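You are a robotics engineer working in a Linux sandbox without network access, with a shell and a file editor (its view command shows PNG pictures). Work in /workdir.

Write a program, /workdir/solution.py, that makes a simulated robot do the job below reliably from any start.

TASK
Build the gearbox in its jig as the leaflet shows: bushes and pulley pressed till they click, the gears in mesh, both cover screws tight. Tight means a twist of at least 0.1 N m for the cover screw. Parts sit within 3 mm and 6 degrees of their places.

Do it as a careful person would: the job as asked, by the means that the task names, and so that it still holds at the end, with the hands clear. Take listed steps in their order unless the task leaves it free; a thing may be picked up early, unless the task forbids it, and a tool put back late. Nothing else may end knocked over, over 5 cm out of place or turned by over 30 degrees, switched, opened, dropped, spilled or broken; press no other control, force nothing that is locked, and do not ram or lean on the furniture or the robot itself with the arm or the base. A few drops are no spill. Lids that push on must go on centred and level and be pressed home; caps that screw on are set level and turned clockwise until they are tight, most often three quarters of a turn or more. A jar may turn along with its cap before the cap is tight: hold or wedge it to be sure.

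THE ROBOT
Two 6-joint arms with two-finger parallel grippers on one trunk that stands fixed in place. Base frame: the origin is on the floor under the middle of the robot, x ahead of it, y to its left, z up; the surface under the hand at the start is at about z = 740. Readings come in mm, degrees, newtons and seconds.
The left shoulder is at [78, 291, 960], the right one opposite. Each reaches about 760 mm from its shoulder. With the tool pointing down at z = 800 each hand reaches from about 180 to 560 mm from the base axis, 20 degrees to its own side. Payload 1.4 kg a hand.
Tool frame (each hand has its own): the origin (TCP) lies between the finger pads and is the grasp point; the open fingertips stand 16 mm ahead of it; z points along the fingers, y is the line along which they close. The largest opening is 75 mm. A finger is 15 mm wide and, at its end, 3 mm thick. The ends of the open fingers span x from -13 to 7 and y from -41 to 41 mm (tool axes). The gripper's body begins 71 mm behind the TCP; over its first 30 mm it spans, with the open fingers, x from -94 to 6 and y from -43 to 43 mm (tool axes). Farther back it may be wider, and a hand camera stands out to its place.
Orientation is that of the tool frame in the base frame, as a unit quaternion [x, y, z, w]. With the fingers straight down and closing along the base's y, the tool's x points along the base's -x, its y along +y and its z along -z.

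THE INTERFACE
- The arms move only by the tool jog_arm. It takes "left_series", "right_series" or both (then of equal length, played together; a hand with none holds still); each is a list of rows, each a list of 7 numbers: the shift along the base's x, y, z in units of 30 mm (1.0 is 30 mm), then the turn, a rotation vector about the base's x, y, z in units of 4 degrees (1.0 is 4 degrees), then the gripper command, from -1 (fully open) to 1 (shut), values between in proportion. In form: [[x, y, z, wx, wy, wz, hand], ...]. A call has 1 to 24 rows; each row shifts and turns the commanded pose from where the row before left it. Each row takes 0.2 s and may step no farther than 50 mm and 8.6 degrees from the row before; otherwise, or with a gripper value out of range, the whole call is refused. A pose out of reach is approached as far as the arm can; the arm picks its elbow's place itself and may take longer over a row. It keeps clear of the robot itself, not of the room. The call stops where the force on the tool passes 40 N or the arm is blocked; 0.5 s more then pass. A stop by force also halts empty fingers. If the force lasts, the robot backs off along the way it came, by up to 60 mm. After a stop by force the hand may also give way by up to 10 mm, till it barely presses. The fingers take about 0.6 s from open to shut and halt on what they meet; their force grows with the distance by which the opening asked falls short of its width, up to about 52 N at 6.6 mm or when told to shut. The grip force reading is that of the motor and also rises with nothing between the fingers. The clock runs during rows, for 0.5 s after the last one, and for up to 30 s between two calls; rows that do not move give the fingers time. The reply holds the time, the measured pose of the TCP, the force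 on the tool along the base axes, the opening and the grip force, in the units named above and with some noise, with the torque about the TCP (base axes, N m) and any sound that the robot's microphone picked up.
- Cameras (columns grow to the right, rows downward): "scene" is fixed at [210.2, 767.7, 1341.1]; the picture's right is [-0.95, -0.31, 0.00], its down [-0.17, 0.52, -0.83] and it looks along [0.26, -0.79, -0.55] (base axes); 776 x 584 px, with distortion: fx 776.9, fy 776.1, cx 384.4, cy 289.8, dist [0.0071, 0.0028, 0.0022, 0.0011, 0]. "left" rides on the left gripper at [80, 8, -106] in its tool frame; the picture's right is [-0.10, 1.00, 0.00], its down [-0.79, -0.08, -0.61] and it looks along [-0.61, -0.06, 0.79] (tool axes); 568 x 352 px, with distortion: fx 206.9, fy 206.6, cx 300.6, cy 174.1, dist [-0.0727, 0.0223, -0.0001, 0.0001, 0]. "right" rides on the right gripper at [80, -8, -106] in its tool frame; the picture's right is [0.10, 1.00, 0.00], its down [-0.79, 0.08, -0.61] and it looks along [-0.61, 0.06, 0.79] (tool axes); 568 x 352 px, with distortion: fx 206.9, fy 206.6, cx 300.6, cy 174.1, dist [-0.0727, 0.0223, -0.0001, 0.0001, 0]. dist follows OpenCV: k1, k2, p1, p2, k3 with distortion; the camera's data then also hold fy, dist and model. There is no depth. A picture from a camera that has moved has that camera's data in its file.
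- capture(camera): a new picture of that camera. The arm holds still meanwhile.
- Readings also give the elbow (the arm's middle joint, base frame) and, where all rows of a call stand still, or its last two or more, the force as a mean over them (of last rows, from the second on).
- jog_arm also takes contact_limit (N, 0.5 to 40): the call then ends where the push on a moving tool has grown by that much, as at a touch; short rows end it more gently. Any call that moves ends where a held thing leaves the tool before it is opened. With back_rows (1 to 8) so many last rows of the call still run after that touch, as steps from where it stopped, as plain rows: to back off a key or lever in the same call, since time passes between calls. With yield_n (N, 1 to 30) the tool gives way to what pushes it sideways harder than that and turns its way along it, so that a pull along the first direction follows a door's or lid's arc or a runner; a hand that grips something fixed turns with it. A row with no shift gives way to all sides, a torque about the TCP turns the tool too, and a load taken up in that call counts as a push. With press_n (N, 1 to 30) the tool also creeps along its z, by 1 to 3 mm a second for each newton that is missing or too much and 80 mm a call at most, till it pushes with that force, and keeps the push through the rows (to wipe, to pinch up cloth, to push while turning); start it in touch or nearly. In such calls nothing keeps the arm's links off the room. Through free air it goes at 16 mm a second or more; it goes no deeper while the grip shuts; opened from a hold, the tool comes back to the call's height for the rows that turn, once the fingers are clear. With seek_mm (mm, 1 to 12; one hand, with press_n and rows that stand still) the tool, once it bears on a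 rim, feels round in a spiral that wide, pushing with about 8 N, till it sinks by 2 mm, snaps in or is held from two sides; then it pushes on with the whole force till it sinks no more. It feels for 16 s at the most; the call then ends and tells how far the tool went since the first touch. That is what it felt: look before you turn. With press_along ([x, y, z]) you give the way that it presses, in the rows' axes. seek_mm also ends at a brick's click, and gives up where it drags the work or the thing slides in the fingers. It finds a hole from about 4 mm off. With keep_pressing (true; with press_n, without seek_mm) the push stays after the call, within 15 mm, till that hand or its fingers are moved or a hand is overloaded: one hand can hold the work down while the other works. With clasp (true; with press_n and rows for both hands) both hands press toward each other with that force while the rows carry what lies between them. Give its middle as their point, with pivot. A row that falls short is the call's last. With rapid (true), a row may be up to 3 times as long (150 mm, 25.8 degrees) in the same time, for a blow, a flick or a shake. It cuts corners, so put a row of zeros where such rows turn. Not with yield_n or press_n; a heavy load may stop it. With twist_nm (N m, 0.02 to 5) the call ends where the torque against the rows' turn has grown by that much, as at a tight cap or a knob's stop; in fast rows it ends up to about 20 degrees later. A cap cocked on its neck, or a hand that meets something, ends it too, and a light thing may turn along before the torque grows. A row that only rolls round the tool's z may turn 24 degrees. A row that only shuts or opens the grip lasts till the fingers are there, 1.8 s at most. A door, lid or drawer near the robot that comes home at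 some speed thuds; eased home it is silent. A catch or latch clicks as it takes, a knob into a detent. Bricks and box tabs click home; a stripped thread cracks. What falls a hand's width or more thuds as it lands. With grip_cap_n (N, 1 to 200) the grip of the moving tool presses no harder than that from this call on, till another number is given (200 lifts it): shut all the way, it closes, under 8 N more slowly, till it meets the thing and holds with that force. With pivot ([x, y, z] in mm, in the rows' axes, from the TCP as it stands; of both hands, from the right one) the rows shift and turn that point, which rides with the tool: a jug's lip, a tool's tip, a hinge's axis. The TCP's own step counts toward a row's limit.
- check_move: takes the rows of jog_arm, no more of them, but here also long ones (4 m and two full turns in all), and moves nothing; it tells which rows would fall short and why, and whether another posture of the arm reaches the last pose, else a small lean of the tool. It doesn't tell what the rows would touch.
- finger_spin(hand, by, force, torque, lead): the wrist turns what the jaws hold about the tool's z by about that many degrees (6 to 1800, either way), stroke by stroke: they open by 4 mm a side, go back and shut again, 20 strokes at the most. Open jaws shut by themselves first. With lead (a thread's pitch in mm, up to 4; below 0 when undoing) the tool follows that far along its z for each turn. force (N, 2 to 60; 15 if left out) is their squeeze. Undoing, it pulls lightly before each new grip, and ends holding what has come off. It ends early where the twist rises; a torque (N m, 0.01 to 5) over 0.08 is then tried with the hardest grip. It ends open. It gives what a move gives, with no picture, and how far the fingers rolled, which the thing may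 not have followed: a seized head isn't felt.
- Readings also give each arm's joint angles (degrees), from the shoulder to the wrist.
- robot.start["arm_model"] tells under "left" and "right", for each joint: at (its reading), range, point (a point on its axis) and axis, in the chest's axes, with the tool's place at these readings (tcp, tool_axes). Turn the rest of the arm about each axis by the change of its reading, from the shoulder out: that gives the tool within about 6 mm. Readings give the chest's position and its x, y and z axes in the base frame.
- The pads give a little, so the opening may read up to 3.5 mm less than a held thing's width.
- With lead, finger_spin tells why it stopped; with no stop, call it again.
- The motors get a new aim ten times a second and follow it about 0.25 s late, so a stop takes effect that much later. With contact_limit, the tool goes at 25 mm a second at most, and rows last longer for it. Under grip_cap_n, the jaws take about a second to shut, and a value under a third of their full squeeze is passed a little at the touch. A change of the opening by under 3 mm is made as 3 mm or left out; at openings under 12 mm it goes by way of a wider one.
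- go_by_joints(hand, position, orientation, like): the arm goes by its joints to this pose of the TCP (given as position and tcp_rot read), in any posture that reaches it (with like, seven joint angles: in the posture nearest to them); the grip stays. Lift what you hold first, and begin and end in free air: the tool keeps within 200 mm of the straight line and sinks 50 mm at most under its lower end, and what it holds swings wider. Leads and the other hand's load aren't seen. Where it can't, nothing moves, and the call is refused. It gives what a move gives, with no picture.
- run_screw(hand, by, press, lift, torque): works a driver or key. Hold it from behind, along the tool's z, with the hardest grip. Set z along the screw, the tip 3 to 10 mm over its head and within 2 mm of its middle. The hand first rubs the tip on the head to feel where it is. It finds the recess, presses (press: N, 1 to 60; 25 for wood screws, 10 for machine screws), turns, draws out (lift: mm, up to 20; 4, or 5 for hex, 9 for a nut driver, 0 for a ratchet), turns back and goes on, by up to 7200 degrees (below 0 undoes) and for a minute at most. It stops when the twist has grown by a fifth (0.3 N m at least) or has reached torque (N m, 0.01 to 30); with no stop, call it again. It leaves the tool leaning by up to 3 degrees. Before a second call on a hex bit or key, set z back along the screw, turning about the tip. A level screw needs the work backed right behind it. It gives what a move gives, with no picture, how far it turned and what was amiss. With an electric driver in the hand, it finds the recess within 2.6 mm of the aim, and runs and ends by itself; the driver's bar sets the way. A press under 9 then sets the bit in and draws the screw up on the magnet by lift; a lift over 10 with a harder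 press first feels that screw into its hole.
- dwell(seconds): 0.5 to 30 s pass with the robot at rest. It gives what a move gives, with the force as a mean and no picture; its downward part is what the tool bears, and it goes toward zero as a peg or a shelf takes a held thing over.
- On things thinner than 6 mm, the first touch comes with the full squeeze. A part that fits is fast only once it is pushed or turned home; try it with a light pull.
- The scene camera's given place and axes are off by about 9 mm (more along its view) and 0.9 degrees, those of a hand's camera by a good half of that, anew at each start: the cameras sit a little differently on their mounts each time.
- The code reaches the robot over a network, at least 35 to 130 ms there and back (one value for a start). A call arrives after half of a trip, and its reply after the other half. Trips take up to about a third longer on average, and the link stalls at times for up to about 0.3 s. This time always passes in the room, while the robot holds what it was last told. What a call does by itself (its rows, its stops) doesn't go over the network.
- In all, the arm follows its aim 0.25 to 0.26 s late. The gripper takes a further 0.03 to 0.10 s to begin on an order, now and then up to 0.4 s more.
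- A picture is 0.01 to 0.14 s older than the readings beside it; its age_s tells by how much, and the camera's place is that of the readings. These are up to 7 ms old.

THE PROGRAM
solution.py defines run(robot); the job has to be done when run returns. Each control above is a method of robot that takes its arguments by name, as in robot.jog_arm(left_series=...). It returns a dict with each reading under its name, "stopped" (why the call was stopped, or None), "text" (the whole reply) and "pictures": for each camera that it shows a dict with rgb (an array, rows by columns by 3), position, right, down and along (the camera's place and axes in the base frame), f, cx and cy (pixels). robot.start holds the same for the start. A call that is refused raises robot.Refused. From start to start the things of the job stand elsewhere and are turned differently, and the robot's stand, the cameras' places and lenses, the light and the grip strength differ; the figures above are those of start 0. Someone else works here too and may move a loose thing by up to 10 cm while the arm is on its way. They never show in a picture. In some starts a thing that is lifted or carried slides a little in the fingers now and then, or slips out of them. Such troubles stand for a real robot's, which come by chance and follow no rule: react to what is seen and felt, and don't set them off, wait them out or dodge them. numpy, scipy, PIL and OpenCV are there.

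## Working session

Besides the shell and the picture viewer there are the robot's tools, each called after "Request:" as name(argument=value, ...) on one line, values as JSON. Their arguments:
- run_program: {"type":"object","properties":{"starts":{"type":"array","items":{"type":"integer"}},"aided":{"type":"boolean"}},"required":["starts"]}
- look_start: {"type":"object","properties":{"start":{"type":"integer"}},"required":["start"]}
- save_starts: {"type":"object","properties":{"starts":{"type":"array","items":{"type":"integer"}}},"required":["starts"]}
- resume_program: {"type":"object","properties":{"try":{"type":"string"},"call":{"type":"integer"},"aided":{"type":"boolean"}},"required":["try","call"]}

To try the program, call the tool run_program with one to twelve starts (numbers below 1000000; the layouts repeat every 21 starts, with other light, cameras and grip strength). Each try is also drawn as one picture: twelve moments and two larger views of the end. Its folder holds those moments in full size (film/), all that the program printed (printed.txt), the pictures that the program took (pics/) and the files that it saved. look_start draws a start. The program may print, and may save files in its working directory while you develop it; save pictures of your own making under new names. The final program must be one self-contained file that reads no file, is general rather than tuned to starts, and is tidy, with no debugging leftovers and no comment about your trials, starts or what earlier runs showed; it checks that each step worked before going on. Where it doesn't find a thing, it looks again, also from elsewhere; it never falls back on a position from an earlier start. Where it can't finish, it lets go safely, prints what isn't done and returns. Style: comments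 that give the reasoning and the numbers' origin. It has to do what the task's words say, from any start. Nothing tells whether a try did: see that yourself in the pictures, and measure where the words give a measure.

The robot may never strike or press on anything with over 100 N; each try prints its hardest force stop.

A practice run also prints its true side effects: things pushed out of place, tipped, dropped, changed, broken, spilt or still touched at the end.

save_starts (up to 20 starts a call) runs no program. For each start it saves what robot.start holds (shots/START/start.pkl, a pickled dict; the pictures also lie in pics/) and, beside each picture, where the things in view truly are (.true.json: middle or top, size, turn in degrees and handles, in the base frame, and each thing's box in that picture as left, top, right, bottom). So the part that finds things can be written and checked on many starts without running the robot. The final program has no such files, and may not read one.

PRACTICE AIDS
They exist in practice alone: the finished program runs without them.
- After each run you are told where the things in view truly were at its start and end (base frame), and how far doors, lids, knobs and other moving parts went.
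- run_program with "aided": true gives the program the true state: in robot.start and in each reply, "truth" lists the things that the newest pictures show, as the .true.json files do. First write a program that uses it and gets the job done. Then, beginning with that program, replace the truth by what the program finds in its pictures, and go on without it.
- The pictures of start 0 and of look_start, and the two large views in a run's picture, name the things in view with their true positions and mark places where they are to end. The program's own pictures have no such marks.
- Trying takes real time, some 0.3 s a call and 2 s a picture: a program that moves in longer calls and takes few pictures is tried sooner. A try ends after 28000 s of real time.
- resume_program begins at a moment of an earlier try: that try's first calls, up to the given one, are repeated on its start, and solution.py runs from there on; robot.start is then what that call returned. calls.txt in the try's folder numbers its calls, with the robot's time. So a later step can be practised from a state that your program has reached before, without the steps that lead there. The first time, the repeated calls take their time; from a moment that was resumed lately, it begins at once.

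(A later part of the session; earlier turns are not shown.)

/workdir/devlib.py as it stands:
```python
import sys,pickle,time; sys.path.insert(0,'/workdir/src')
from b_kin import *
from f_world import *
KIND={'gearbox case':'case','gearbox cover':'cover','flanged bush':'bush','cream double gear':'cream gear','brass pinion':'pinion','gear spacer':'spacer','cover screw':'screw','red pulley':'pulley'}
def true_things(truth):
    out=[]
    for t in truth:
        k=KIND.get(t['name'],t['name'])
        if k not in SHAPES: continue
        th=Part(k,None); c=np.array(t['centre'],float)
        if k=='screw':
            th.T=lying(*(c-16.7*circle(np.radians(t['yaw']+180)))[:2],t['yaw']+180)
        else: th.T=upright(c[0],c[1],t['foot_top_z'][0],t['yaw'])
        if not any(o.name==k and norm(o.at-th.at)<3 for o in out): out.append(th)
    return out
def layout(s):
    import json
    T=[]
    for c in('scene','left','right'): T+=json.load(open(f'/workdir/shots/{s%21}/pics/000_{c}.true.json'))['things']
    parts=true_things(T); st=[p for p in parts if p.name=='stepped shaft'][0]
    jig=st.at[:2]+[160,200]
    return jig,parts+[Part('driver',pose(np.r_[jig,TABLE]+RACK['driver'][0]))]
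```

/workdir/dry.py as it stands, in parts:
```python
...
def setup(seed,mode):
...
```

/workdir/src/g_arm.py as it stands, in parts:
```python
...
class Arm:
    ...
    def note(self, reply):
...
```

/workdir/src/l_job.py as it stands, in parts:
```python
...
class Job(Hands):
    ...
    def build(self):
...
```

```bash
cd /workdir && cat src/h_cell.py src/i_survey.py
```

```text
from e_vision import *
from g_arm import *
# ---------------------------------------------------------------- the workplace: looking and travelling

ROOMY = 12.0            # mm: at full speed the arm strays up to 8 mm from its way
TIGHT = 6.0             # mm: it comes to rest within 4 mm of its aim
WIDE = 26.0             # mm: enough to swing the joints any way for a start
# Straight ways out of a tight place: up, up aslant, and nearly level.
ESCAPES = np.vstack([UP] + [unit(circle(np.radians(np.arange(0, 360, 30))) + rise * UP) for rise in (1, 0.2)])


class Space:
    """The room among some things for an arm whose hand has this opening and carries some points (in the tool frame)."""

    def __init__(self, arm, opening, things, carried=np.zeros((0, 3))):
        self.arm, self.things = arm, things
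        points, extra = hand_skin(arm.side, round(opening))
        # The forearm counts as seven balls of 48 mm radius.
        self.points, self.extra = np.vstack([points, carried]), np.r_[extra, np.zeros(len(carried)), np.full(7, 48.0)]
        self.middles = np.array([apply(thing.T, thing.middle) for thing in things])

    def room(self, T):
        """The least distance to any of the things with the tool at T, counted up to 30 mm."""
        joints = forward(self.arm.side, joints_for(self.arm.side, T)[0])[1]
        points = np.vstack([apply(T, self.points), np.linspace(joints[2], joints[3], 6), joints[4:5]])
        least = 30.0
        for thing, apart in zip(self.things, cdist(self.middles, points) - self.extra):
            near = apart < thing.reach + least
            if near.any():
                least = min(least, (gap_to(points[near], thing, self.extra[near] + least) - self.extra[near]).min())
        return least

    def way_out(self, T, wanted=ROOMY):
        """The nearest pose with the wanted room that lies straight away from T past no tighter place, or None."""
        here, ways = self.room(T), list(ESCAPES)
        if here > wanted:
            return T
        for length in range(8, 150, 8):
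            rooms = [self.room(end) if self.arm.calibration.joints_for(end)[1] > 1 else -np.inf
                     for end in (shifted(T, length * way) for way in ways)]
            if max(rooms, default=0) > max(wanted, ROOMY):
                return shifted(T, length * ways[np.argmax(rooms)])
            ways = [way for way, room in zip(ways, rooms) if room > min(here - 0.5, 4)]
        return None

    def route(self, T, origin=None):
        """Joint angles along a clear way to T from where the arm is, or from the pose `origin`; or None. The joints
        move in step, and in the middle of the way the shoulder lifts and the elbow folds as far as is needed."""
        calibration = self.arm.calibration
        start, goal = self.arm.joints if origin is None else calibration.joints_for(origin)[0], calibration.joints_for(T)[0]
        tool = lambda joints: calibration.tool(joints, self.arm.play)
        ends = [max(self.room(tool(joints)), 3) - 1.5 for joints in (start, goal)]
        share = np.linspace(0, 1, 41)
        for lift, fold, steep in ((0, 0, 1), (4, 0, 2), (8, 2, 2), (14, 5, 2), (14, 5, 5), (22, 10, 3), (22, 10, 7), (22, 30, 5),
                                  (32, 20, 4), (32, 20, 9), (32, 0, 9), (45, 40, 9), (26, 26, 9), (26, 38, 12)):
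            arch = np.minimum(1, steep * np.sin(np.pi * share))[:, None] * [0, -lift, fold, 0, 0, 0]
            onward = np.clip(0.5 + (share - 0.5) * (1 + 0.05 * (steep - 1)), 0, 1)
            path = start + onward[:, None] * (goal - start) + arch
            poses = np.array([tool(joints) for joints in path])
            steps = np.array([step_between(a, b) for a, b in zip(poses, poses[1:])])
            gone = np.r_[0, np.cumsum(np.maximum(norm(steps[:, :3]), 4.5 * norm(steps[:, 3:])) + 1e-6)]
            along = lambda mm: np.array([np.interp(mm, gone, column) for column in path.T]).T
            checks = np.arange(8, gone[-1], 12)
            # Near both ends the arm is slow and needs less room. Higher up, the trunk leaves more of it.
            needs = np.minimum(ROOMY, np.minimum(ends[0] + checks / 5, ends[1] + (gone[-1] - checks) / 5))
            if (off_trunk(poses) > -15 - (poses[:, 2, 3] - TABLE) / 5).all() \
                    and all(spare_at(joints) > 0 and self.room(tool(joints)) > need for joints, need in zip(along(checks), needs)):
                return along(eased(gone[-1] / 32) * gone[-1])
        return None


class Cell:
    """Both arms and all that is known to stand on the bench."""

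    def __init__(self, robot):
        self.robot = robot
        self.arms = {side: Arm(robot, side) for side in SIDES}
        self.fixtures, self.parts = {}, []
        self.missing = []                   # parts that are no longer where they were
        self.landmarks = []                 # things whose pose is sure enough to place a camera by
        self.keep_off = []                  # room that may hold things not yet found

    def tell(self, *words):
        pass

    @property
    def things(self):
        return [*self.fixtures.values(), *self.parts]

    @property
    def jig(self):
        return self.fixtures["jig"].at

    def obstacles(self, *but):
        return [thing for thing in self.things + self.keep_off if thing not in but]

    def scene(self, view):
        """All that a hand camera's new view may show, with its own hand where it belongs in the picture."""
        arm = self.arms[view.side]
        tool = view.T @ inverse(arm.calibration.mount)
        if arm.held:
            arm.held.T = tool @ arm.held_at
        view.hands = [Thing("hand", hand_solids(arm.side, arm.opening, False), tool), self.body(self.arms[OTHER[view.side]])]
        return self.things + view.hands

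    def picture(self, camera):
        return View(self.robot.capture(camera=camera)["pictures"][camera], camera)

    def look(self, arm):
        """Take a picture, find the camera's true pose from it and improve the arm's calibration."""
        view = self.picture(arm.side)
        prior, spread = arm.calibration.expect(arm.joints, arm.play)
        view.joints, view.play, view.matched = arm.joints, arm.play, 0
        doubt = np.sqrt(np.diag(spread))
        doubt = doubt[3:].max() + doubt[:3].max() / 4                   # degrees, for things 230 mm away
        # Where the landmarks are not close to where they should be, they are sought more widely.
        for wide in (True,) if doubt > 1.2 else (False, True):
            view.T = prior.copy()
            if not arm.calibration.sightings:
                seen_at = Chart(self.jig[:2] - 220, self.jig[:2] + 220).plate(view)
                view.T = shifted(view.T, np.r_[self.jig[:2] - seen_at, 0])
            elif wide:
                swing_view(view, self.landmarks, self.scene(view), np.clip(2.2 * doubt, 2.8, 9))
            stiffness, pull, matched, expected = fit_view(view, self.landmarks, lambda: self.scene(view), prior,
                                                          spread + 8 * wide * Calibration.SCATTER, 12 if wide else 4)
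            if matched >= max(80 if wide else 25, 0.62 * expected):
                view.matched = matched
                arm.calibration.saw_bench(arm.joints, arm.play, view.T, stiffness, pull)
                break
            view.T = prior
            if expected < 80:
                break
        self.tell("look", arm.side, view.matched, expected, step_between(prior, view.T), wide, matched)
        arm.place(view.T @ inverse(arm.calibration.mount))
        self.scene(view)
        return view

    def sight_fingers(self, arm, view):
        """Find where the camera sits on the hand, from the empty fingers' outline in a view, if that is clear."""
        calibration, kept = arm.calibration, view.T
        fingers = [Thing("fingers", finger_solids(75 if arm.opening > 73 else arm.opening, BLACK), pose())]
        prior, spread = calibration.mount, calibration.covariance[24:, 24:] + calibration.FINGER_SCATTER
        view.T = prior.copy()
        if not calibration.finger_sightings:
            swing_view(view, fingers, fingers, 7)
        stiffness, pull, matched, expected = fit_view(view, fingers, lambda: fingers, prior, spread, 7, nearest=-26)
        if matched > 0.6 * expected:
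            calibration.saw_fingers(view.T, stiffness, pull)
        view.T = kept
        self.tell("fingers", matched, expected)
        return matched > 0.6 * expected

    def body(self, arm):
        """An arm's hand and forearm as a thing to keep clear of."""
        T, points, _ = forward(arm.side, arm.joints)
        links = apply(inverse(T), np.vstack([np.linspace(points[2], points[3], 4), points[4:5]]))
        return Thing("arm", hand_solids(arm.side, arm.opening) + [box(*[(c - 45, c + 45) for c in p], UNKNOWN) for p in links], arm.T)

    def space(self, arm, opening=None):
        """The room for an arm as things stand, with what it holds."""
        things = self.obstacles(arm.held) + [self.body(self.arms[OTHER[arm.side]])]
        if arm.held:
            return Space(arm, arm.opening, things, apply(arm.held_at, arm.held.skin))
        return Space(arm, arm.opening if opening is None else opening, things)

    def ways_out(self, arm, opening, wanted):
        """The poses through which the arm gets straight to the wanted room, also for the hand with a new opening."""
        poses = [arm.T]
        for space in (self.space(arm), self.space(arm, opening)):
            end = space.way_out(poses[-1], wanted)
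            if end is not None and end is not poses[-1]:
                poses.append(end)
        return poses

    def back_out(self, arm, opening=None, wanted=ROOMY):
        for end in self.ways_out(arm, opening, wanted)[1:]:
            self.tell("back out", step_between(arm.T, end))
            arm.line(end, 30, learn=0.3)

    def travel(self, arm, T, opening=None, by_way_of_park=True):
        """Go to T: fast where there is room, and slowly and straight out of and into a tight place."""
        space, tried = self.space(arm, opening), []
        for out, into in ((TIGHT, TIGHT), (ROOMY, TIGHT), (TIGHT, ROOMY), (ROOMY, ROOMY), (WIDE, ROOMY), (ROOMY, WIDE), (WIDE, WIDE)):
            origin, entry = self.ways_out(arm, opening, out)[-1], space.way_out(T, into)
            if entry is None or any(np.allclose(pair, (origin, entry)) for pair in tried):
                continue
            tried.append((origin, entry))
            path = space.route(entry, origin)
            if path is not None:
                break
        else:
            if by_way_of_park and self.park(arm):
                return self.travel(arm, T, opening, False)
            raise Failed(f"there is no clear way for the {arm.side} arm")
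        self.back_out(arm, opening, out)
        reply = arm.follow(path, learn=0.15, opening=opening)
        if reply["stopped"]:
            raise Failed(f"the {arm.side} arm was stopped on its way: {reply['stopped']}")
        if entry is not T:
            self.tell("entry", step_between(T, entry))
            self.look(arm)
            arm.settle(entry, 2, 2, 1)
            arm.line(T, 25, learn=0.3)

    def viewpoints(self, arm, target, distance, elevation, bearing=None):
        """Tool poses from which the camera sees `target` clear of the fingers, best first: from about
        this distance, this many degrees above the level and, if given, looking in this direction."""
        mount, radial = arm.calibration.mount, heading(target - BASES[arm.side])
        axes = np.array([tool_axes(radial + yaw, pitch) for yaw in range(-120, 121, 20) for pitch in range(-42, 51, 7)])
        poses, costs = [], []
        for (u, v), far in itertools.product(((0, -0.3), (0, -0.5), (-0.45, -0.35), (0.45, -0.35)), (1, 1.25, 1.6)):
            rays = axes @ mount[:3, :3] @ unit(np.array([u, v, 1]))
            T = np.tile(np.eye(4), (len(axes), 1, 1))
            T[:, :3, :3], T[:, :3, 3] = axes, target - far * distance * rays - axes @ mount[:3, 3]
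            joints, spare = joints_for(arm.side, inverse(arm.calibration.base) @ T, arm.calibration.make_up)
            cost = (np.abs(np.degrees(np.arcsin(-rays[:, 2])) - elevation) / 12 + 4 * (far - 1) + abs(u) + abs(v)
                    + np.abs(joints - arm.joints).max(1) / 70)
            if bearing is not None:
                cost += np.abs(wrap(heading(rays.T) - bearing)) / 20
            poses.append(T)
            costs.append(np.where((spare > 6) & (T[:, 2, 3] > TABLE + 35), cost, np.inf))
        poses, costs = np.vstack(poses), np.concatenate(costs)
        space = self.space(arm, 75)
        for number in np.argsort(costs)[:min(250, np.isfinite(costs).sum())]:
            T = poses[number]
            eye = apply(T, mount[:3, 3])
            blocked = cast(eye, unit(target - eye)[None], self.things)[0][0] < norm(target - eye) - 30
            if not blocked and space.room(T) > 16 and space.route(T) is not None:
                yield T

    def peer(self, target, distance=150, elevation=60, bearing=None, arm=None):
        """Go and look at a point, with this arm or else the nearer one. None if there is no view of it."""
        nearer = sorted(self.arms.values(), key=lambda arm: norm(target - BASES[arm.side]))
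        for arm in [arm] if arm else nearer:
            self.make_room(arm)
            self.back_out(arm, 75)
            for T in self.viewpoints(arm, target, distance, elevation, bearing):
                self.travel(arm, T, None if arm.held else 75)
                return self.look(arm)
        return None

    def park(self, arm):
        """Out to the arm's own side, above everything on the bench. Tells whether it had to go."""
        joints = np.array([15.0 if arm.side == "left" else -15.0, 0, 95, 72, 0, 0])
        if np.abs(arm.joints - joints).max() < 8:
            return False
        self.travel(arm, arm.calibration.tool(joints, arm.play), by_way_of_park=False)
        return True

    def make_room(self, arm):
        self.park(self.arms[OTHER[arm.side]])
from h_cell import *
# ---------------------------------------------------------------- finding the jig and the parts

# The loose parts in the order in which they are sought, the plainest first: how many there are, their
# materials, the height at which they show best, and their least width and their area at that height.
KIT = {"case": (1, [BLACK], 13, 30, 8500), "cover": (1, [GLASS], 11, 30, 8500), "blue gear": (1, [BLUE], 4, 22, 1740),
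       "cream gear": (1, [CREAM], 4, 22, 1740), "pulley": (1, [RED], 7, 15, 800), "spacer": (1, [RED], 4.5, 4, 150),
       "pinion": (1, [BRASS], 5, 9, 330), "bush": (3, [BRASS], 7, 4, 160), "screw": (2, [STEEL, WHITE], 3.5, 3, 180)}
OUR_SIDE = np.array([(-233, -312), (175, 311)])     # from the jig: just inside the bench's edges, the leaflet and the other kit
MATCH = 0.45                                        # a part's outline matches by 0.6 to 0.9 where it lies, and under 0.3 elsewhere


class Survey(Cell):
    """Finds the jig, calibrates the arms on it, and finds the parts."""

    def glimpses(self):
        """Pictures that may show the jig, each with the doubt of its camera's pose."""
        scene_doubt, hand_doubt = spread_of(shift=(12, 12, 12), turns=(1, 1, 1)), spread_of(shift=(25, 25, 10), turns=(3, 3, 3))
        yield View(self.robot.start["pictures"]["scene"]), scene_doubt
        for side, y in (("left", 110), ("right", -110)):
            self.make_room(self.arms[side])
            self.travel(self.arms[side], pose((380, y, 1030), tool_axes(0, 25)))
            yield self.picture(side), hand_doubt
            yield self.picture("scene"), scene_doubt

    def find_jig(self):
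        for view, spread in self.glimpses():
            found = fixtures(Chart((300, -400), (800, 400)).plate(view))
            landmarks = [found[name] for name in ("jig", "rack", "holder")]
            swing_view(view, landmarks, list(found.values()), 1.4)
            matched, expected = fit_view(view, landmarks, lambda: list(found.values()), view.given, spread, 7)[2:]
            self.tell("jig", found["jig"].at, matched, expected)
            if matched > max(150, 0.5 * expected):
                self.fixtures, self.landmarks = found, landmarks
                self.parts = [Part(name, pose(self.jig + at)) for name, (at, _) in RACK.items()]
                self.keep_off = [Thing("parts", [box(*OUR_SIDE.T, (0, 27), UNKNOWN)], pose(self.jig))]
                return
        raise Failed("the jig is not to be seen")

    def calibrate(self, arm):
        """Look at the jig in unlike postures till the arm's errors are known. Gives the views."""
        self.make_room(arm)
        outward, views, fingers = 1 if arm.side == "left" else -1, [], 0
        # Each: how far to the arm's side of the jig to aim, from how far, the hand's pitch and its yaw from the arm's plane.
        postures = ((0, 320, 10, 0), (40, 250, -10, 0), (60, 220, 25, -50), (0, 200, 25, 50), (20, 190, 0, -100),
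                    (0, 180, 40, 0), (-40, 190, -20, 40), (0, 170, 10, 0))
        for number, (aside, distance, pitch, yaw) in enumerate(postures * 2):
            if len(views) >= 7 and number >= len(postures) and fingers >= 2:
                return views
            target, space = self.jig + (-20, aside * outward, 10), self.space(arm, 75)
            for farther, flatter in itertools.product((0, 30, 60), range(0, 41, 8)):
                R = tool_axes(heading(target - BASES[arm.side]) + yaw * outward, pitch + flatter)
                T = pose(target - R @ (camera_mount(arm.side)[:3, 3] + (distance + farther) * unit(np.array([-0.25, 0, 1]))), R)
                opening = (75, 0)[number % 2]
                if arm.calibration.joints_for(T)[1] > 3 and space.room(T) > (25, 25, 18, 13)[min(len(views), 3)] \
                        and space.route(T) is not None:
                    self.travel(arm, T, opening)
                    view = self.look(arm)
                    views += [view] * (view.matched > 0)
                    fingers += self.sight_fingers(arm, view)
                    break
        if len(views) < 5 or not fingers:
            raise Failed(f"the {arm.side} camera does not make out the jig and its own fingers")
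        return views

    def fit_outline(self, part, sightings, doubt=0.0, known=None, sag=0.0):
        """Match a part on the bench to its outline in some views, searching `doubt` mm around first.
        It is expected at the pose `known`, and the cameras' height may be off by `sag` mm.
        Gives the share of the outline that matches."""
        if doubt:
            seek_thing(part, sightings, disc(doubt), np.arange(-3, 4) * 50 / part.reach if part.oblong else (0,))
        spread = spread_of(shift=(1.4, 1.4, sag), turns=(sag / 4, sag / 4, 3 * part.oblong), lever=part.at - part.centre)
        return fit_thing(part, sightings, spread, known)

    def find_leaflet(self, views):
        """The leaflet stands close behind the parts, so the hands have to know where."""
        standing = self.landmarks + self.parts
        chart = Chart(self.jig[:2] + (70, -310), self.jig[:2] + (230, 300))
        x, y, yaw = chart.foot_of_sheet({view: view.open_to(standing + view.hands) for view in views}, 420)
        self.tell("leaflet", x - self.jig[0], y - self.jig[1], yaw)
        self.fixtures["leaflet"] = Thing("leaflet", [sheet(-1, -215, 215)], upright(x, y, TABLE, yaw))

    def trials(self, name, patch):
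        """The poses in which a part could make this patch on a chart."""
        middle = patch.mean(0)
        yaw = heading(np.linalg.eigh(np.cov(patch.T))[1][:, 1])
        if name == "screw":
            return [lying(*(middle - 19 * circle(np.radians(way))[:2]), way) for way in (yaw, yaw + 180)]
        return [upright(*middle, TABLE, yaw)]

    def search(self, name, chart, masks):
        """The places on a chart where the views show a part of this kind, the best match first."""
        materials, height, thinnest, area = KIT[name][1:]
        found = []
        patches = [patch for patch in chart.patches(chart.shares(masks, height, materials), thinnest)
                   if 0.35 < len(patch) * chart.STEP ** 2 / area < 3]
        for patch in patches[:12]:
            middle = np.r_[patch.mean(0), TABLE + height]
            pixels = {view: view.project(middle)[0] for view in masks}
            views = [view for view, pixel in pixels.items() if view.shows(pixel, 8) and masks[view][int(pixel[1]), int(pixel[0])]]
            views = sorted(views, key=lambda view: norm(view.eye - middle) / view.focal[0])[:3]
            parts = [Part(name, T) for T in self.trials(name, patch)]
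            shares = [self.fit_outline(part, [(view, self.things + view.hands + [part]) for view in views], 9 if part.reach > 40 else 4)
                      for part in parts]
            self.tell("candidate", name, middle, round(len(patch) * chart.STEP ** 2 / area, 2), len(views), np.array(shares))
            found.append((max(shares), parts[np.argmax(shares)]))
        return [part for share, part in sorted(found, key=lambda pair: -pair[0]) if share > MATCH]

    def find_in(self, views, wanted, low, high):
        """Add the parts named in `wanted` that the views show between two corners. Gives the names still wanted."""
        standing = [thing for name, thing in self.fixtures.items() if name != "bench"]
        masks = {view: view.open_to(standing + view.hands) for view in views}
        chart, wanted = Chart(low, high), list(wanted)
        for part, view in itertools.product(self.parts, views):
            view.cover_up(masks[view], part)
        for name in [name for name in KIT if name in wanted]:
            for part in self.search(name, chart, masks):
                if name in wanted and all(gap_to(part.centre[None], other)[0] > 2 for other in self.parts):
                    wanted.remove(name)
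                    self.parts.append(part)
                    for view in views:
                        view.cover_up(masks[view], part)
        return wanted

    def sweep(self, distance, aside):
        """Views that together cover our side of the bench, each turned `aside` from the arm's plane."""
        views = []
        for side, spots in (("left", ((-150, 60), (-150, 220), (50, 220), (100, 60))),
                            ("right", ((-150, -90), (-110, -250), (70, -230), (100, -70)))):
            for spot in spots:
                target = self.jig + (*spot, 0)
                views.append(self.peer(target, distance, 65, heading(target - BASES[side]) + aside, self.arms[side]))
        return [view for view in views if view]

    def find_parts(self, wanted, views=None):
        """Look over the bench, again and from elsewhere if need be, till all the wanted parts are found."""
        for distance, aside in ((230, 0), (180, 45), (180, -45), (160, 0)):
            wanted, views = self.find_in(views or self.sweep(distance, aside), wanted, *(self.jig[:2] + OUR_SIDE)), None
            if not wanted:
                return
        raise Failed("not to be found: " + ", ".join(wanted))

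    def survey(self):
        self.find_jig()
        views = self.calibrate(self.arms["right"]) + self.calibrate(self.arms["left"])
        for view in views:
            view.T = self.arms[view.side].calibration.expect(view.joints, view.play)[0]
        views += self.sweep(230, 0)
        self.find_leaflet(views)
        self.find_parts([name for name, (count, *_) in KIT.items() for _ in range(count)], views)
        self.keep_off = []
```

```bash
cd /workdir && (OMP_NUM_THREADS=1 timeout 560 python3 dry.py 0 11 real > d0.txt 2>&1 & OMP_NUM_THREADS=1 timeout 560 python3 dry.py 11 21 real > d1.txt 2>&1; wait); cat d0.txt d1.txt | cut -c1-420
```

```text
0 L0 OK |EARLY|scr l45|cas r45~^|bus l40~|bus l25|bus l30|ste l35^|sho l35~|bla r30^|cre l30~^|pin l40|spa r35|blu r35|cov l35^^|scr l-30|[l30/135]|[l15/35]|scr l-30|[r30/105]|[r25/35]|pul l30 t569 short0 cpu37
1 L1 OK |cas l35^|bus l35~|bus r40|bus r35|ste l45^|sho r40~|bla r40^|cre l40~^|pin r50^~|spa r40|blu r35|cov l10^|cov l60~^^|scr l35|scr r-30|[l40/90]|[l30/35]|scr r30|scr l-25|[r40/90]|[r30/35]|pul l40 t642 short0 cpu58
2 L2 OK |RAKE bush 60|dri r50~|EARLY|bus r45~|cas l35^|bus l40~|bus r35|bus r40~|ste r40^|sho r35~|bla r35^|cre r40~^|pin l40|spa r35|blu r35|cov r50^^|scr r25|scr l-30|[l40/90]|[l30/35]|scr r-30|[r35/90]|[r30/35]|pul l45 t633 short0 cpu39
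3 L3 OK |cas r50^|bus l40~|bus r40|bus r35~|ste l30^|sho l35~|bla l35^|cre l30~^|pin l25|spa l40|blu l30|cov l40^^|scr l-25|[l30/135]|[l20/35]|scr r5|scr l-30|[r35/90]|[l30/35]|pul l35~ t588 short1 cpu46
4 L4 OK |cas l10^|bus l35~|bus l20|bus l20|ste l25^|sho l25~|bla l30^|cre l20~^|pin l25|spa l25|blu l20|cov l25^^|scr l10|[l25/165]|[l10/35]|scr r-15|[l25/135]|[l15/35]|pul l15~ t495 short0 cpu27
5 L5 OK |EARLY|pul r30|cas r25~^|bus l25~|bus r20|bus l25|ste l35^|sho r25~|bla r20^|cre r25~^|pin r30|spa r25|blu l35|cov l30^^|scr r-30!2.8^~|[l25/150]|[l15/35]|scr r-25|[r25/150]|[r10/35]|pul l25 t558 short0 cpu34
6 L6 OK |cas r40^|bus l30~|bus l20|bus l20|ste l25^|sho l30~|bla r25^|cre l20~^|pin l20|spa r35^|blu l35|cov l20^^|scr l15|scr r-30|[l25/165]|[l10/35]|scr r-35|[r25/135]|[r15/35]|pul l25 t575 short0 cpu34
7 L7 FAIL |<<no hand can take the pinion @[(121, 7)]>> t0 short0 cpu9
8 L8 OK |cas r20^|bus l30~|bus r20|bus r20|ste r20^|sho r20~|bla r20^|cre r20~^|pin r30|spa r20|blu r30|cov r35^^|scr r-20|[l30/120]|[l20/35]|scr r35|scr l-30|[r25/165]|[r10/35]|pul l30 t551 short0 cpu40
9 L9 OK |EARLY|scr r45|cas r50~^|bus l30~|bus r30|bus r40~^|ste l40^|sho r30~|bla r30^|cre l35~^|pin l30|spa l40|blu r30|cov l45^^|scr l-30|[l30/120]|[l20/35]|scr r0^~|scr r-30|[r30/120]|[r20/35]|pul r35 t596 short0 cpu56
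10 L10 OK |cas r30^|bus l50~|bus r30|bus r30|ste r35^|sho r30~|bla r30^|cre r30~^|pin r40~~|spa r30|blu r45~|cov l50^|cov r60~^^|scr l40|scr r-30|[r40/90]|[r30/35]|scr r20|scr r-25|[r30/105]|[r20/35]|pul r35~ t609 short0 cpu47
11 L11 OK |cas r40^|bus l45~|bus r35|bus r25|ste r35^|sho r30~|bla r30^|cre r35~^|pin l35|spa l40|spa r30|blu l50|cov l45^^|scr r45!2.4|scr l-30|[l30/105]|[l20/35]|scr r5|scr l-30|[r30/120]|[r20/35]|pul l40 t640 short0 cpu59
12 L12 OK |cas r50^|bus l35~|bus l30|bus l30|ste l35^|sho l35~|bla r30^|cre r40~^|pin l35|spa l35|blu l30|cov l35^^|scr r-20|[l30/135]|[l15/35]|scr r-20|[r30/105]|[r25/35]|pul l25 t520 short0 cpu26
13 L13 OK |cas r30^|bus l45~|bus r25|bus r25|ste r25^|sho r25~|bla r25^|cre r25~^|pin r35|spa r25|blu r25|cov l50^^|scr r-15|scr r-30|[r35/105]|[l25/35]|scr r0|scr r-30|[r25/150]|[r15/35]|pul l40 t574 short0 cpu36
14 L14 OK |EARLY|scr r40|cas r30~^|bus r25~|bus r20|bus r20|ste r25^|sho r25~|bla r25^|cre r25~^|pin r25|spa r20|blu r30|cov l55^^|scr l35~|scr r-30|[r30/105]|[r25/35]|scr r-30|[r25/150]|[r15/35]|pul l40 t565 short0 cpu36
15 L15 OK |cas l30^|bus l25~|bus l30|bus l35|ste l30^|sho l35~|bla r35^|cre l30~^|pin l35|spa l30|blu r50|cov l35^^|scr r45~^|scr l-30|[l25/135]|[l15/35]|scr r50|scr l-30|[r35/105]|[r25/35]|pul l35 t616 short0 cpu47
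16 L16 OK |EARLY|scr r45!2.7|cas r30^|bus r50~|bus r35|bus r35|bus r40~|ste r35^|sho r35~|bla r30^|cre r35~^|pin r35|spa r45|blu r35|cov l60^^|scr l-30|[l45/90]|[l35/35]|scr l-20|[r35/105]|[r25/35]|pul l45 t570 short0 cpu39
17 L17 OK |cas r25^|bus l30~|bus r0^~|bus r-5~~^~|ste r20^|sho r20~|bla r15^|cre r20~^|pin r25|spa r20|blu r30|cov r35^^|scr r15~|scr l-30|[r30/135]|[r20/35]|scr r20|scr r-30~|[r25/165]|[r10/35]|pul l35 t579 short0 cpu84
18 L18 OK |cas r30^|bus r35~|bus r30|bus r35|ste r35^|sho r35~|bla r30^|cre r35~^|pin r40~~|spa r30|blu r40~|cov l60^^|scr r20|scr l-30|[l40/90]|[l35/35]|scr r35^|scr l-25|[r35/105]|[r25/35]|pul r35 t578 short0 cpu50
19 L19 OK |EARLY|spa l40|cas l15~^|bus l35~|bus l25|bus l25|ste l25^|sho l30~|bla r25^|cre l20~^|pin l35~~|spa l25|blu l25|cov l25^^|scr r20|scr l-30|[l25/165]|[l10/35]|scr l-10|scr r-25|[r25/150]|[r15/35]|pul r35 t596 short1 cpu57
20 L20 OK |RAKE bush 100|dri r45~|EARLY|bus r45~|cas r35^|bus l40~|bus r35|bus r50~|ste r40^|sho r40~|bla r35^|cre r40~^|pin l40|spa r35|blu r45~^~|cov l60^^|scr r-25|[l40/90]|[l30/35]|scr r40|scr l-25|[r35/90]|[r30/35]|pul r40~~ t673 short0 cpu47
```

```bash
cd /workdir && cat > t7.py <<'EOF'
import sys
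from dry import *
import io,contextlib
L=int(sys.argv[1])
for off in map(float,sys.argv[2:]):
    j=setup(L,'real')
    for arm in j.arms.values():
        c=arm.calibration;print(arm.side,c.values[0].round(1),c.values[3].round(1));c.values[3,0]+=3.9*(off-c.values[0,3]);c.values[0,3]=off;arm.note(j.robot.start)
    with contextlib.redirect_stdout(io.StringIO()): j.build()
    print(L,off,'OK' if len(j.built)==15 else 'FAIL','|'.join(j.out),'t%.0f short%d'%(j.robot.t,j.robot.short),flush=True)
EOF
(OMP_NUM_THREADS=1 timeout 500 python3 t7.py 7 -5 -2.5 0 > d0.txt 2>&1 & OMP_NUM_THREADS=1 timeout 500 python3 t7.py 7 2.5 5 > d1.txt 2>&1; wait); cat d0.txt d1.txt | cut -c1-420
```

```text
left [-0.4  0.3 -0.6  0.2  2.  -1. ] [-1.3  1.2  1.4  0.  -1.   0. ]
right [ 0.3 -0.2 -0.3 -4.8 -1.9 -3.7] [-17.3  -3.2   1.1   0.   -1.    0. ]
7 -5.0 FAIL |<<no hand can take the pinion @[(121, 7)]>> t0 short0
left [-0.4  0.3 -0.6  0.2  2.  -1. ] [-1.3  1.2  1.4  0.  -1.   0. ]
right [ 0.3 -0.2 -0.3 -4.8 -1.9 -3.7] [-17.3  -3.2   1.1   0.   -1.    0. ]
7 -2.5 FAIL |RAKE pinion 60|dri r60~|EARLY|pin r45~|cas r35~^|bus r40~|bus r45~|bus r40~|ste r40^|sho r35~|bla r35^|cre r35~^|pin r40~~|spa r35|blu r35|RAKE cover 20|dri r50|RAKE cover 20|dri r45|RAKE cover 20|dri r40|RAKE cover 20|dri r40|<<the cover gets no nearer to its place @[(-122, 186)]>>~ t581 short0
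left [-0.4  0.3 -0.6  0.2  2.  -1. ] [-1.3  1.2  1.4  0.  -1.   0. ]
right [ 0.3 -0.2 -0.3 -4.8 -1.9 -3.7] [-17.3  -3.2   1.1   0.   -1.    0. ]
7 0.0 OK |EARLY|pin r50|cas r30^|bus r35~|bus r45~|bus r40~|ste r35^|sho r35~|bla r30^|cre r35~^|pin r35|spa r35|blu r35|cov l60^^|scr l40~|scr r-30|[l40/75]|[l35/35]|scr r20|scr l-25|[r35/105]|[r25/35]|pul l50 t621 short0
left [-0.4  0.3 -0.6  0.2  2.  -1. ] [-1.3  1.2  1.4  0.  -1.   0. ]
right [ 0.3 -0.2 -0.3 -4.8 -1.9 -3.7] [-17.3  -3.2   1.1   0.   -1.    0. ]
7 2.5 OK |EARLY|pin r50|cas r30^|bus r35~|bus r45~|bus r40~|ste r35^|sho r35~|bla r30^|cre r35~^|pin r35|spa r35|blu r35|cov l60^^|scr l40~|scr r-30|[l45/90]|[l35/35]|scr r20|scr l-25|[r35/105]|[r25/35]|pul l50 t620 short0
left [-0.4  0.3 -0.6  0.2  2.  -1. ] [-1.3  1.2  1.4  0.  -1.   0. ]
right [ 0.3 -0.2 -0.3 -4.8 -1.9 -3.7] [-17.3  -3.2   1.1   0.   -1.    0. ]
7 5.0 OK |EARLY|pin r50|cas r30^|bus r35~|bus r45~|bus r40~|ste r35^|sho r35~|bla r30^|cre r35~^|pin r35|spa r35|blu r35|cov l60^^|scr l40~|scr r-30|[l45/90]|[l35/35]|scr r20|scr l-25|[r35/105]|[r25/35]|pul l50 t619 short0
```

```bash
cd /workdir && ls -t cal*.py res_*.pkl | head -30; cat cal7.py | head -80; echo ------; cat cal8.py
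```

```text
cal8.py
cal7.py
res_035_start2.pkl
res_037_start101.pkl
res_035_start17.pkl
res_035_start9.pkl
res_035_start13.pkl
res_035_start8.pkl
res_035_start11.pkl
res_035_start3.pkl
cal6.py
cal5.py
res_035_start15.pkl
res_035_start20.pkl
res_035_start7.pkl
res_035_start16.pkl
res_035_start10.pkl
res_037_start100.pkl
cal4.py
cal3.py
cal2.py
cal1.py
from cal6 import *
import glob
def robust_fit(D,side):
    U=[d for d in D if d['j'][2]>55];U=U[:8]+U[8::2]
    x,R=fit(D,side,U);chi={id(d):norm(d['L']@r) for d,r in zip(D,R)}
    return fit(D,side,[d for d in U if chi[id(d)]<6])
rows=[]
for f in sorted(glob.glob('res_*.pkl'))[int(sys.argv[1])::2]:
    run=f[4:-4];off=looks(run)[-1]['jig']-[*JIG[int(run.split('start')[1])%21],740]
    for side in SIDES:
        D=load(run,side);x,R=robust_fit(D,side)
        pts=sorted((round(d['j'][2]),round(float(r[:3]@circle(np.radians(d['j'][0]))),1)) for d,r in zip(D,R) if d['j'][2]<46 and norm(d['L'][:,:3]@circle(np.radians(d['j'][0])))>1)
        by={}
        for e,r in pts: by.setdefault(e//3*3+1,[]).append(r)
        print('%5.1f'%x[0,3],'%5.1f'%x[0,4],run[4:],side[0],'s',(x[3,:3]-off).round(),' '.join('%d:%.1f'%(e,np.median(v)) for e,v in by.items()),flush=True)
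------
"""global comparison of shortfall shapes"""
from cal6 import *
import glob
def span(b): return np.sqrt(UPPER_ARM**2+FOREARM**2+2*UPPER_ARM*FOREARM*np.cos(b))
def short(j,off4,model):
    b=np.radians(j[2])-FOREARM_BEND;a=np.radians(j[1])+b/2;sw=np.radians(j[0]);u=np.array([np.cos(sw)*np.sin(a),np.sin(sw)*np.sin(a),np.cos(a)])
    s=(3.9*off4+model[-1])*u[0];g=UPPER_ARM*FOREARM*np.sin(b)/span(b)
    if model[0]=='none': return 0*u
    if model[0]=='one': return u*(span(b-s*g/(g*g+model[1]**2))-span(b)-s)
    if model[0]=='sq': return -u*(model[1] if s>0 else model[2])*64.5*s*s*np.cos(b)/(g*g+model[3]**2)
def solve(D,side,model):
    c=Calibration(side)
    for it in range(6):
        N=np.diag(c.SPREAD.ravel()**-2.);w=N@(c.USUAL-c.values).ravel();cost=((c.USUAL-c.values).ravel()**2)@np.diag(N);chis=[]
        for d in D:
            E,S=c.camera(d['j'],None,d['b']);m=step_between(shifted(E,short(d['j'],c.values[0,3],model)),d['T']);q=m@d['K']@m
            wt=1 if it<2 else 1/(1+q/20);cost+=20*np.log1p(q/20);chis.append(q)
            N=N+wt*S.T@d['K']@S;w=w+wt*S.T@d['K']@m
        c.values=c.values+np.linalg.solve(N,w).reshape(5,6)
    return cost,np.sqrt(chis),c
ARMS=['035_start15:left','035_start8:right','035_start17:right','035_start20:right','035_start7:left','035_start10:left','035_start9:right','035_start16:right','037_start100:right','035_start10:right']
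def prep(a):
    run,side=a.split(':');D=load(run,side);D=[d for i,d in enumerate(D) if d['j'][2]<50 or i%3==0 or i<8];c=Calibration(side)
    for d in D: c.load=(np.array([0,0,20.]),MASSES.get(d['held'],0));d['b']=c.bends(d['j'],np.zeros(6));d['K']=d['L'].T@d['L']
    return D,side
if __name__=='__main__':
    P=[prep(a) for a in ARMS]
    for model in eval(sys.argv[1]):
        cs=[solve(D,side,model)[0] for D,side in P];print(model,np.round(cs).astype(int),round(sum(cs)),flush=True)
```

```bash
cd /workdir && cat cal4.py; echo -----; cat cal6.py
```

```text
"""picture poses + stiffness for each look -> res_RUN.pkl"""
from sh import *
import pickle
for run in sys.argv[1:]:
    K=looks(run);out=[]
    for k in K:
        v=mk(k);fx=fixtures(k['jig'][:2]);parts=[Part(n,T) for n,T in k['parts']]
        lm=[fx[n] for n in('jig','rack','holder')]+[p for p in parts if p.name=='case' and norm(p.at-k['jig']-(0,0,10))<1.5 and k['held']!='case']
        sc=[t for n,t in fx.items() if n!='leaflet']+parts+v.hands
        st,pull,m,e=fit_view(v,lm,lambda:sc,k['T'],Calibration.SCATTER*9,3)
        read=View({**k['pic'],'rgb':v.rgb},k['side']).given
        out.append(dict(n=k['n'],side=k['side'],T=v.T,T0=k['T'],st=st,pull=pull,m=m,e=e,read=read,held=k['held'],mount=k['mount']))
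    pickle.dump(out,open(f'res_{run}.pkl','wb'))
-----
"""does a joint-made shift (one damped Newton step) explain the far residuals?"""
from cal5 import *
JIG={0:(540,40),12:(540,40),15:(540,40),1:(590,-10),2:(590,-10),20:(590,-10),3:(540,90),4:(490,90),5:(490,-10),6:(490,40),19:(490,40),7:(590,-60),16:(590,-60),18:(590,-60),8:(490,-60),17:(490,-60),9:(540,-10),11:(540,-10),10:(590,-110),13:(540,-60),14:(540,-110)}
def jac(side,j):
    T,p,a=forward(side,j);return np.c_[np.cross(a,T[:3,3]-p)/1000,a].T
def fit2(D,side,lam,mode,off):
    c=Calibration(side);spread=np.r_[c.SPREAD.ravel(),15,15,15];usual=np.r_[c.USUAL.ravel(),0,0,0]
    if mode!='none': usual[18:21]=off;spread[18:21]=3
    for d in D:
        c.load=(np.array([0,0,20.]),MASSES.get(d['held'],0)) ;d['b']=c.bends(d['j'],np.zeros(6))
        J=jac(side,d['j']);d['P']=np.degrees(J.T@np.linalg.inv(J@J.T+lam**2*np.eye(6)))[:,:3]/1000
    def res(x):
        c.values=x[:30].reshape(5,6);out=[];base=c.base;mount=c.mount
        for d in D:
            j=d['j']+np.sum(c.values[:3]*d['b'],0)
            if mode=='one': j=j+d['P']@x[30:]
            elif mode!='none':
                goal=shifted(forward(side,j)[0],x[30:])
                for _ in range(mode):
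                    J=jac(side,j);e=step_between(forward(side,j)[0],goal);e=np.r_[e[:3]/1000,np.radians(e[3:])]
                    j=j+np.degrees(J.T@np.linalg.solve(J@J.T+lam**2*np.eye(6),e))
            out.append(step_between(base@forward(side,j)[0]@mount,d['T']))
        return out
    f=lambda x:np.r_[np.concatenate([d['L']@r for d,r in zip(D,res(x))]),(x-usual)/spread]
    x=least_squares(f,usual,x_scale=spread,max_nfev=5).x
    return x,res(x)
if __name__=='__main__':
  for arg in sys.argv[1:]:
    run,side=arg.split(':');D=load(run,side);off=looks(run)[-1]['jig']-[*JIG[int(run.split('start')[1])%21],740]
    D=[d for i,d in enumerate(D) if d['j'][2]<45 or i%3==0]
    for mode,lam in (('none',0),('one',.003),('one',.012),('one',.025),(2,.02),(2,.05)):
        x,R=fit2(D,side,lam,mode,off);chi=np.array([norm(d['L']@r) for d,r in zip(D,R)]);far=np.array([d['j'][2]<45 for d in D])
        print(arg,mode,lam,'rms near %.1f far %.1f'%(np.sqrt(np.mean(chi[~far]**2)),np.sqrt(np.mean(chi[far]**2))),'off',x[:6],'base',x[18:21]-off,x[21:24],'s',x[30:],flush=True)
```

```bash
cd /workdir && cat cal5.py | head -40; (OMP_NUM_THREADS=1 timeout 550 python3 cal7.py 0 > d0.txt 2>&1 & OMP_NUM_THREADS=1 timeout 550 python3 cal7.py 1 > d1.txt 2>&1; wait); cat d0.txt d1.txt | sort -n
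```

```text
"""batch fit of the arm model to picture poses; prints residuals"""
from sh import *
from scipy.optimize import least_squares
np.set_printoptions(suppress=True,precision=1,linewidth=200)
def load(run,side):
    D=[d for d in pickle.load(open(f'res_{run}.pkl','rb')) if d['side']==side and d['m']>max(60,.62*d['e'])]
    for d in D:
        d['tool']=d['read']@inverse(camera_mount(side));d['j']=joints_for(side,d['tool'])[0]
        soft=np.linalg.inv(np.eye(6)+d['st']@Calibration.SCATTER);K=soft@d['st'];K=(K+K.T)/2
        w,V=np.linalg.eigh(K);d['L']=(V*np.sqrt(np.maximum(w,0))).T
    return D
def fit(D,side,use=None):
    c=Calibration(side)
    for d in D:
        c.load=(np.array([0,0,20.]),MASSES.get(d['held'],0)) ;d['b']=c.bends(d['j'],np.zeros(6))
    def res(x,DD):
        c.values=x.reshape(5,6)
        return [step_between(c.camera(d['j'],None,d['b'])[0],d['T']) for d in DD]
    U=use or D
    f=lambda x:np.r_[np.concatenate([d['L']@r for d,r in zip(U,res(x,U))]),((x.reshape(5,6)-c.USUAL)/c.SPREAD).ravel()]
    x=least_squares(f,c.USUAL.ravel(),x_scale=c.SPREAD.ravel(),max_nfev=8).x
    return x.reshape(5,6),res(x,D)
if __name__=='__main__':
    run,side=sys.argv[1:3];D=load(run,side);x,R=fit(D,side);print(np.round(x,2).tolist())
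    last=None
    for d,r in zip(D,R):
        chi=norm(d['L']@r)
        if chi>3.5 or d['n']<25 or last is None or norm(d['j']-last)>40: print(d['n'],d['j'].round().astype(int),r[:3],r[3:].round(2).tolist(),'chi %.1f'%chi,d['m'],d['held'] or '');last=d['j']
 -5.1  -0.3 start15 l s [-21.  -2.   1.] 37:0.9 43:0.3 46:0.7
 -3.2   1.3 start8 r s [-10.  -3.   3.] 37:0.1 43:0.4 46:0.4
 -2.7  -0.3 start101 r s [-11.  -0.   0.] 37:0.8 40:0.7
 -2.6  -0.5 start17 r s [-10.  -0.  -1.] 37:0.4 43:0.1
 -2.5  -0.7 start7 l s [-9.  2.  2.] 34:0.1 37:-2.3 40:-2.7 43:-0.7
 -2.4  -0.2 start20 r s [-11.  -0.   0.] 22:0.6 25:-0.3 28:-0.6 40:-1.0 43:-1.1 46:-0.3
 -2.2   0.5 start11 r s [-6.  0.  1.] 31:1.1 34:0.0 37:0.7 40:0.4
 -1.2   0.2 start11 l s [-6.  1.  0.] 37:0.1 40:-0.5 43:-0.1 46:-0.5
 -1.2  -0.1 start20 l s [-3. -1. -1.] 34:0.3 37:0.0 43:0.5 46:-0.1
 -1.2  -0.3 start13 l s [-2.  3.  1.] 40:-0.2 43:0.1 46:0.2
 -0.5  -1.4 start2 r s [-0.  3. -1.] 37:-0.8 40:-1.0 43:0.0 46:-0.3
 -0.1   1.1 start2 l s [ 2. -2. -1.] 28:-0.3 40:-0.1 43:-0.4 46:0.4
  0.3  -1.2 start3 r s [ 3. -1. -1.] 34:-0.2 40:0.0
  0.7  -0.4 start7 r s [ 4.  4. -2.] 31:-0.2 34:-0.6 40:0.8 43:0.6 46:0.7
  0.8   0.6 start9 l s [ 6. -2. -1.] 31:-1.1 37:-0.5 43:-0.2 46:0.5
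  0.8  -0.4 start17 l s [ 6. -2. -0.] 31:-1.4 40:0.0 43:-0.6
  1.1  -0.6 start101 l s [ 5. -1. -1.] 40:-0.3 43:-0.3
  1.4  -0.5 start3 l s [ 8. -2. -1.] 40:-0.6 43:-0.5 46:-0.8
  1.6  -1.1 start15 r s [11.  1. -3.] 37:-0.7 40:-0.5 43:-0.3 46:-0.7
  1.9   2.1 start8 l s [ 7. -2. -2.] 37:-0.6 40:0.9 43:0.3 46:-0.1
  2.3   1.1 start100 l s [12.  0. -2.] 34:-1.0 37:-0.9 40:-0.8 43:0.0 46:-0.1
  2.3   1.3 start16 l s [10. -1. -0.] 34:-0.5 37:-0.2 40:-0.7
  2.5  -0.6 start10 l s [12.  1. -2.] 40:-0.5 43:-0.8 46:-0.3
  2.9  -3.9 start13 r s [12.  6. -5.] 37:3.6 40:1.0 43:-0.5
  3.3   1.4 start9 r s [15. -2. -3.] 34:-0.7 37:-1.0 40:0.3
  3.4  -2.8 start16 r s [16.  2. -3.] 28:-3.4 31:-3.6 34:-2.4 37:-1.7 40:-0.8 43:-0.8 46:-0.3
  3.5  -2.7 start100 r s [15.  1. -2.] 31:-1.0 34:-1.0 40:0.3 43:0.1 46:0.8
  6.1  -1.5 start10 r s [26.  5. -6.] 37:-1.8 40:-2.6 43:-0.8 46:-0.5
```

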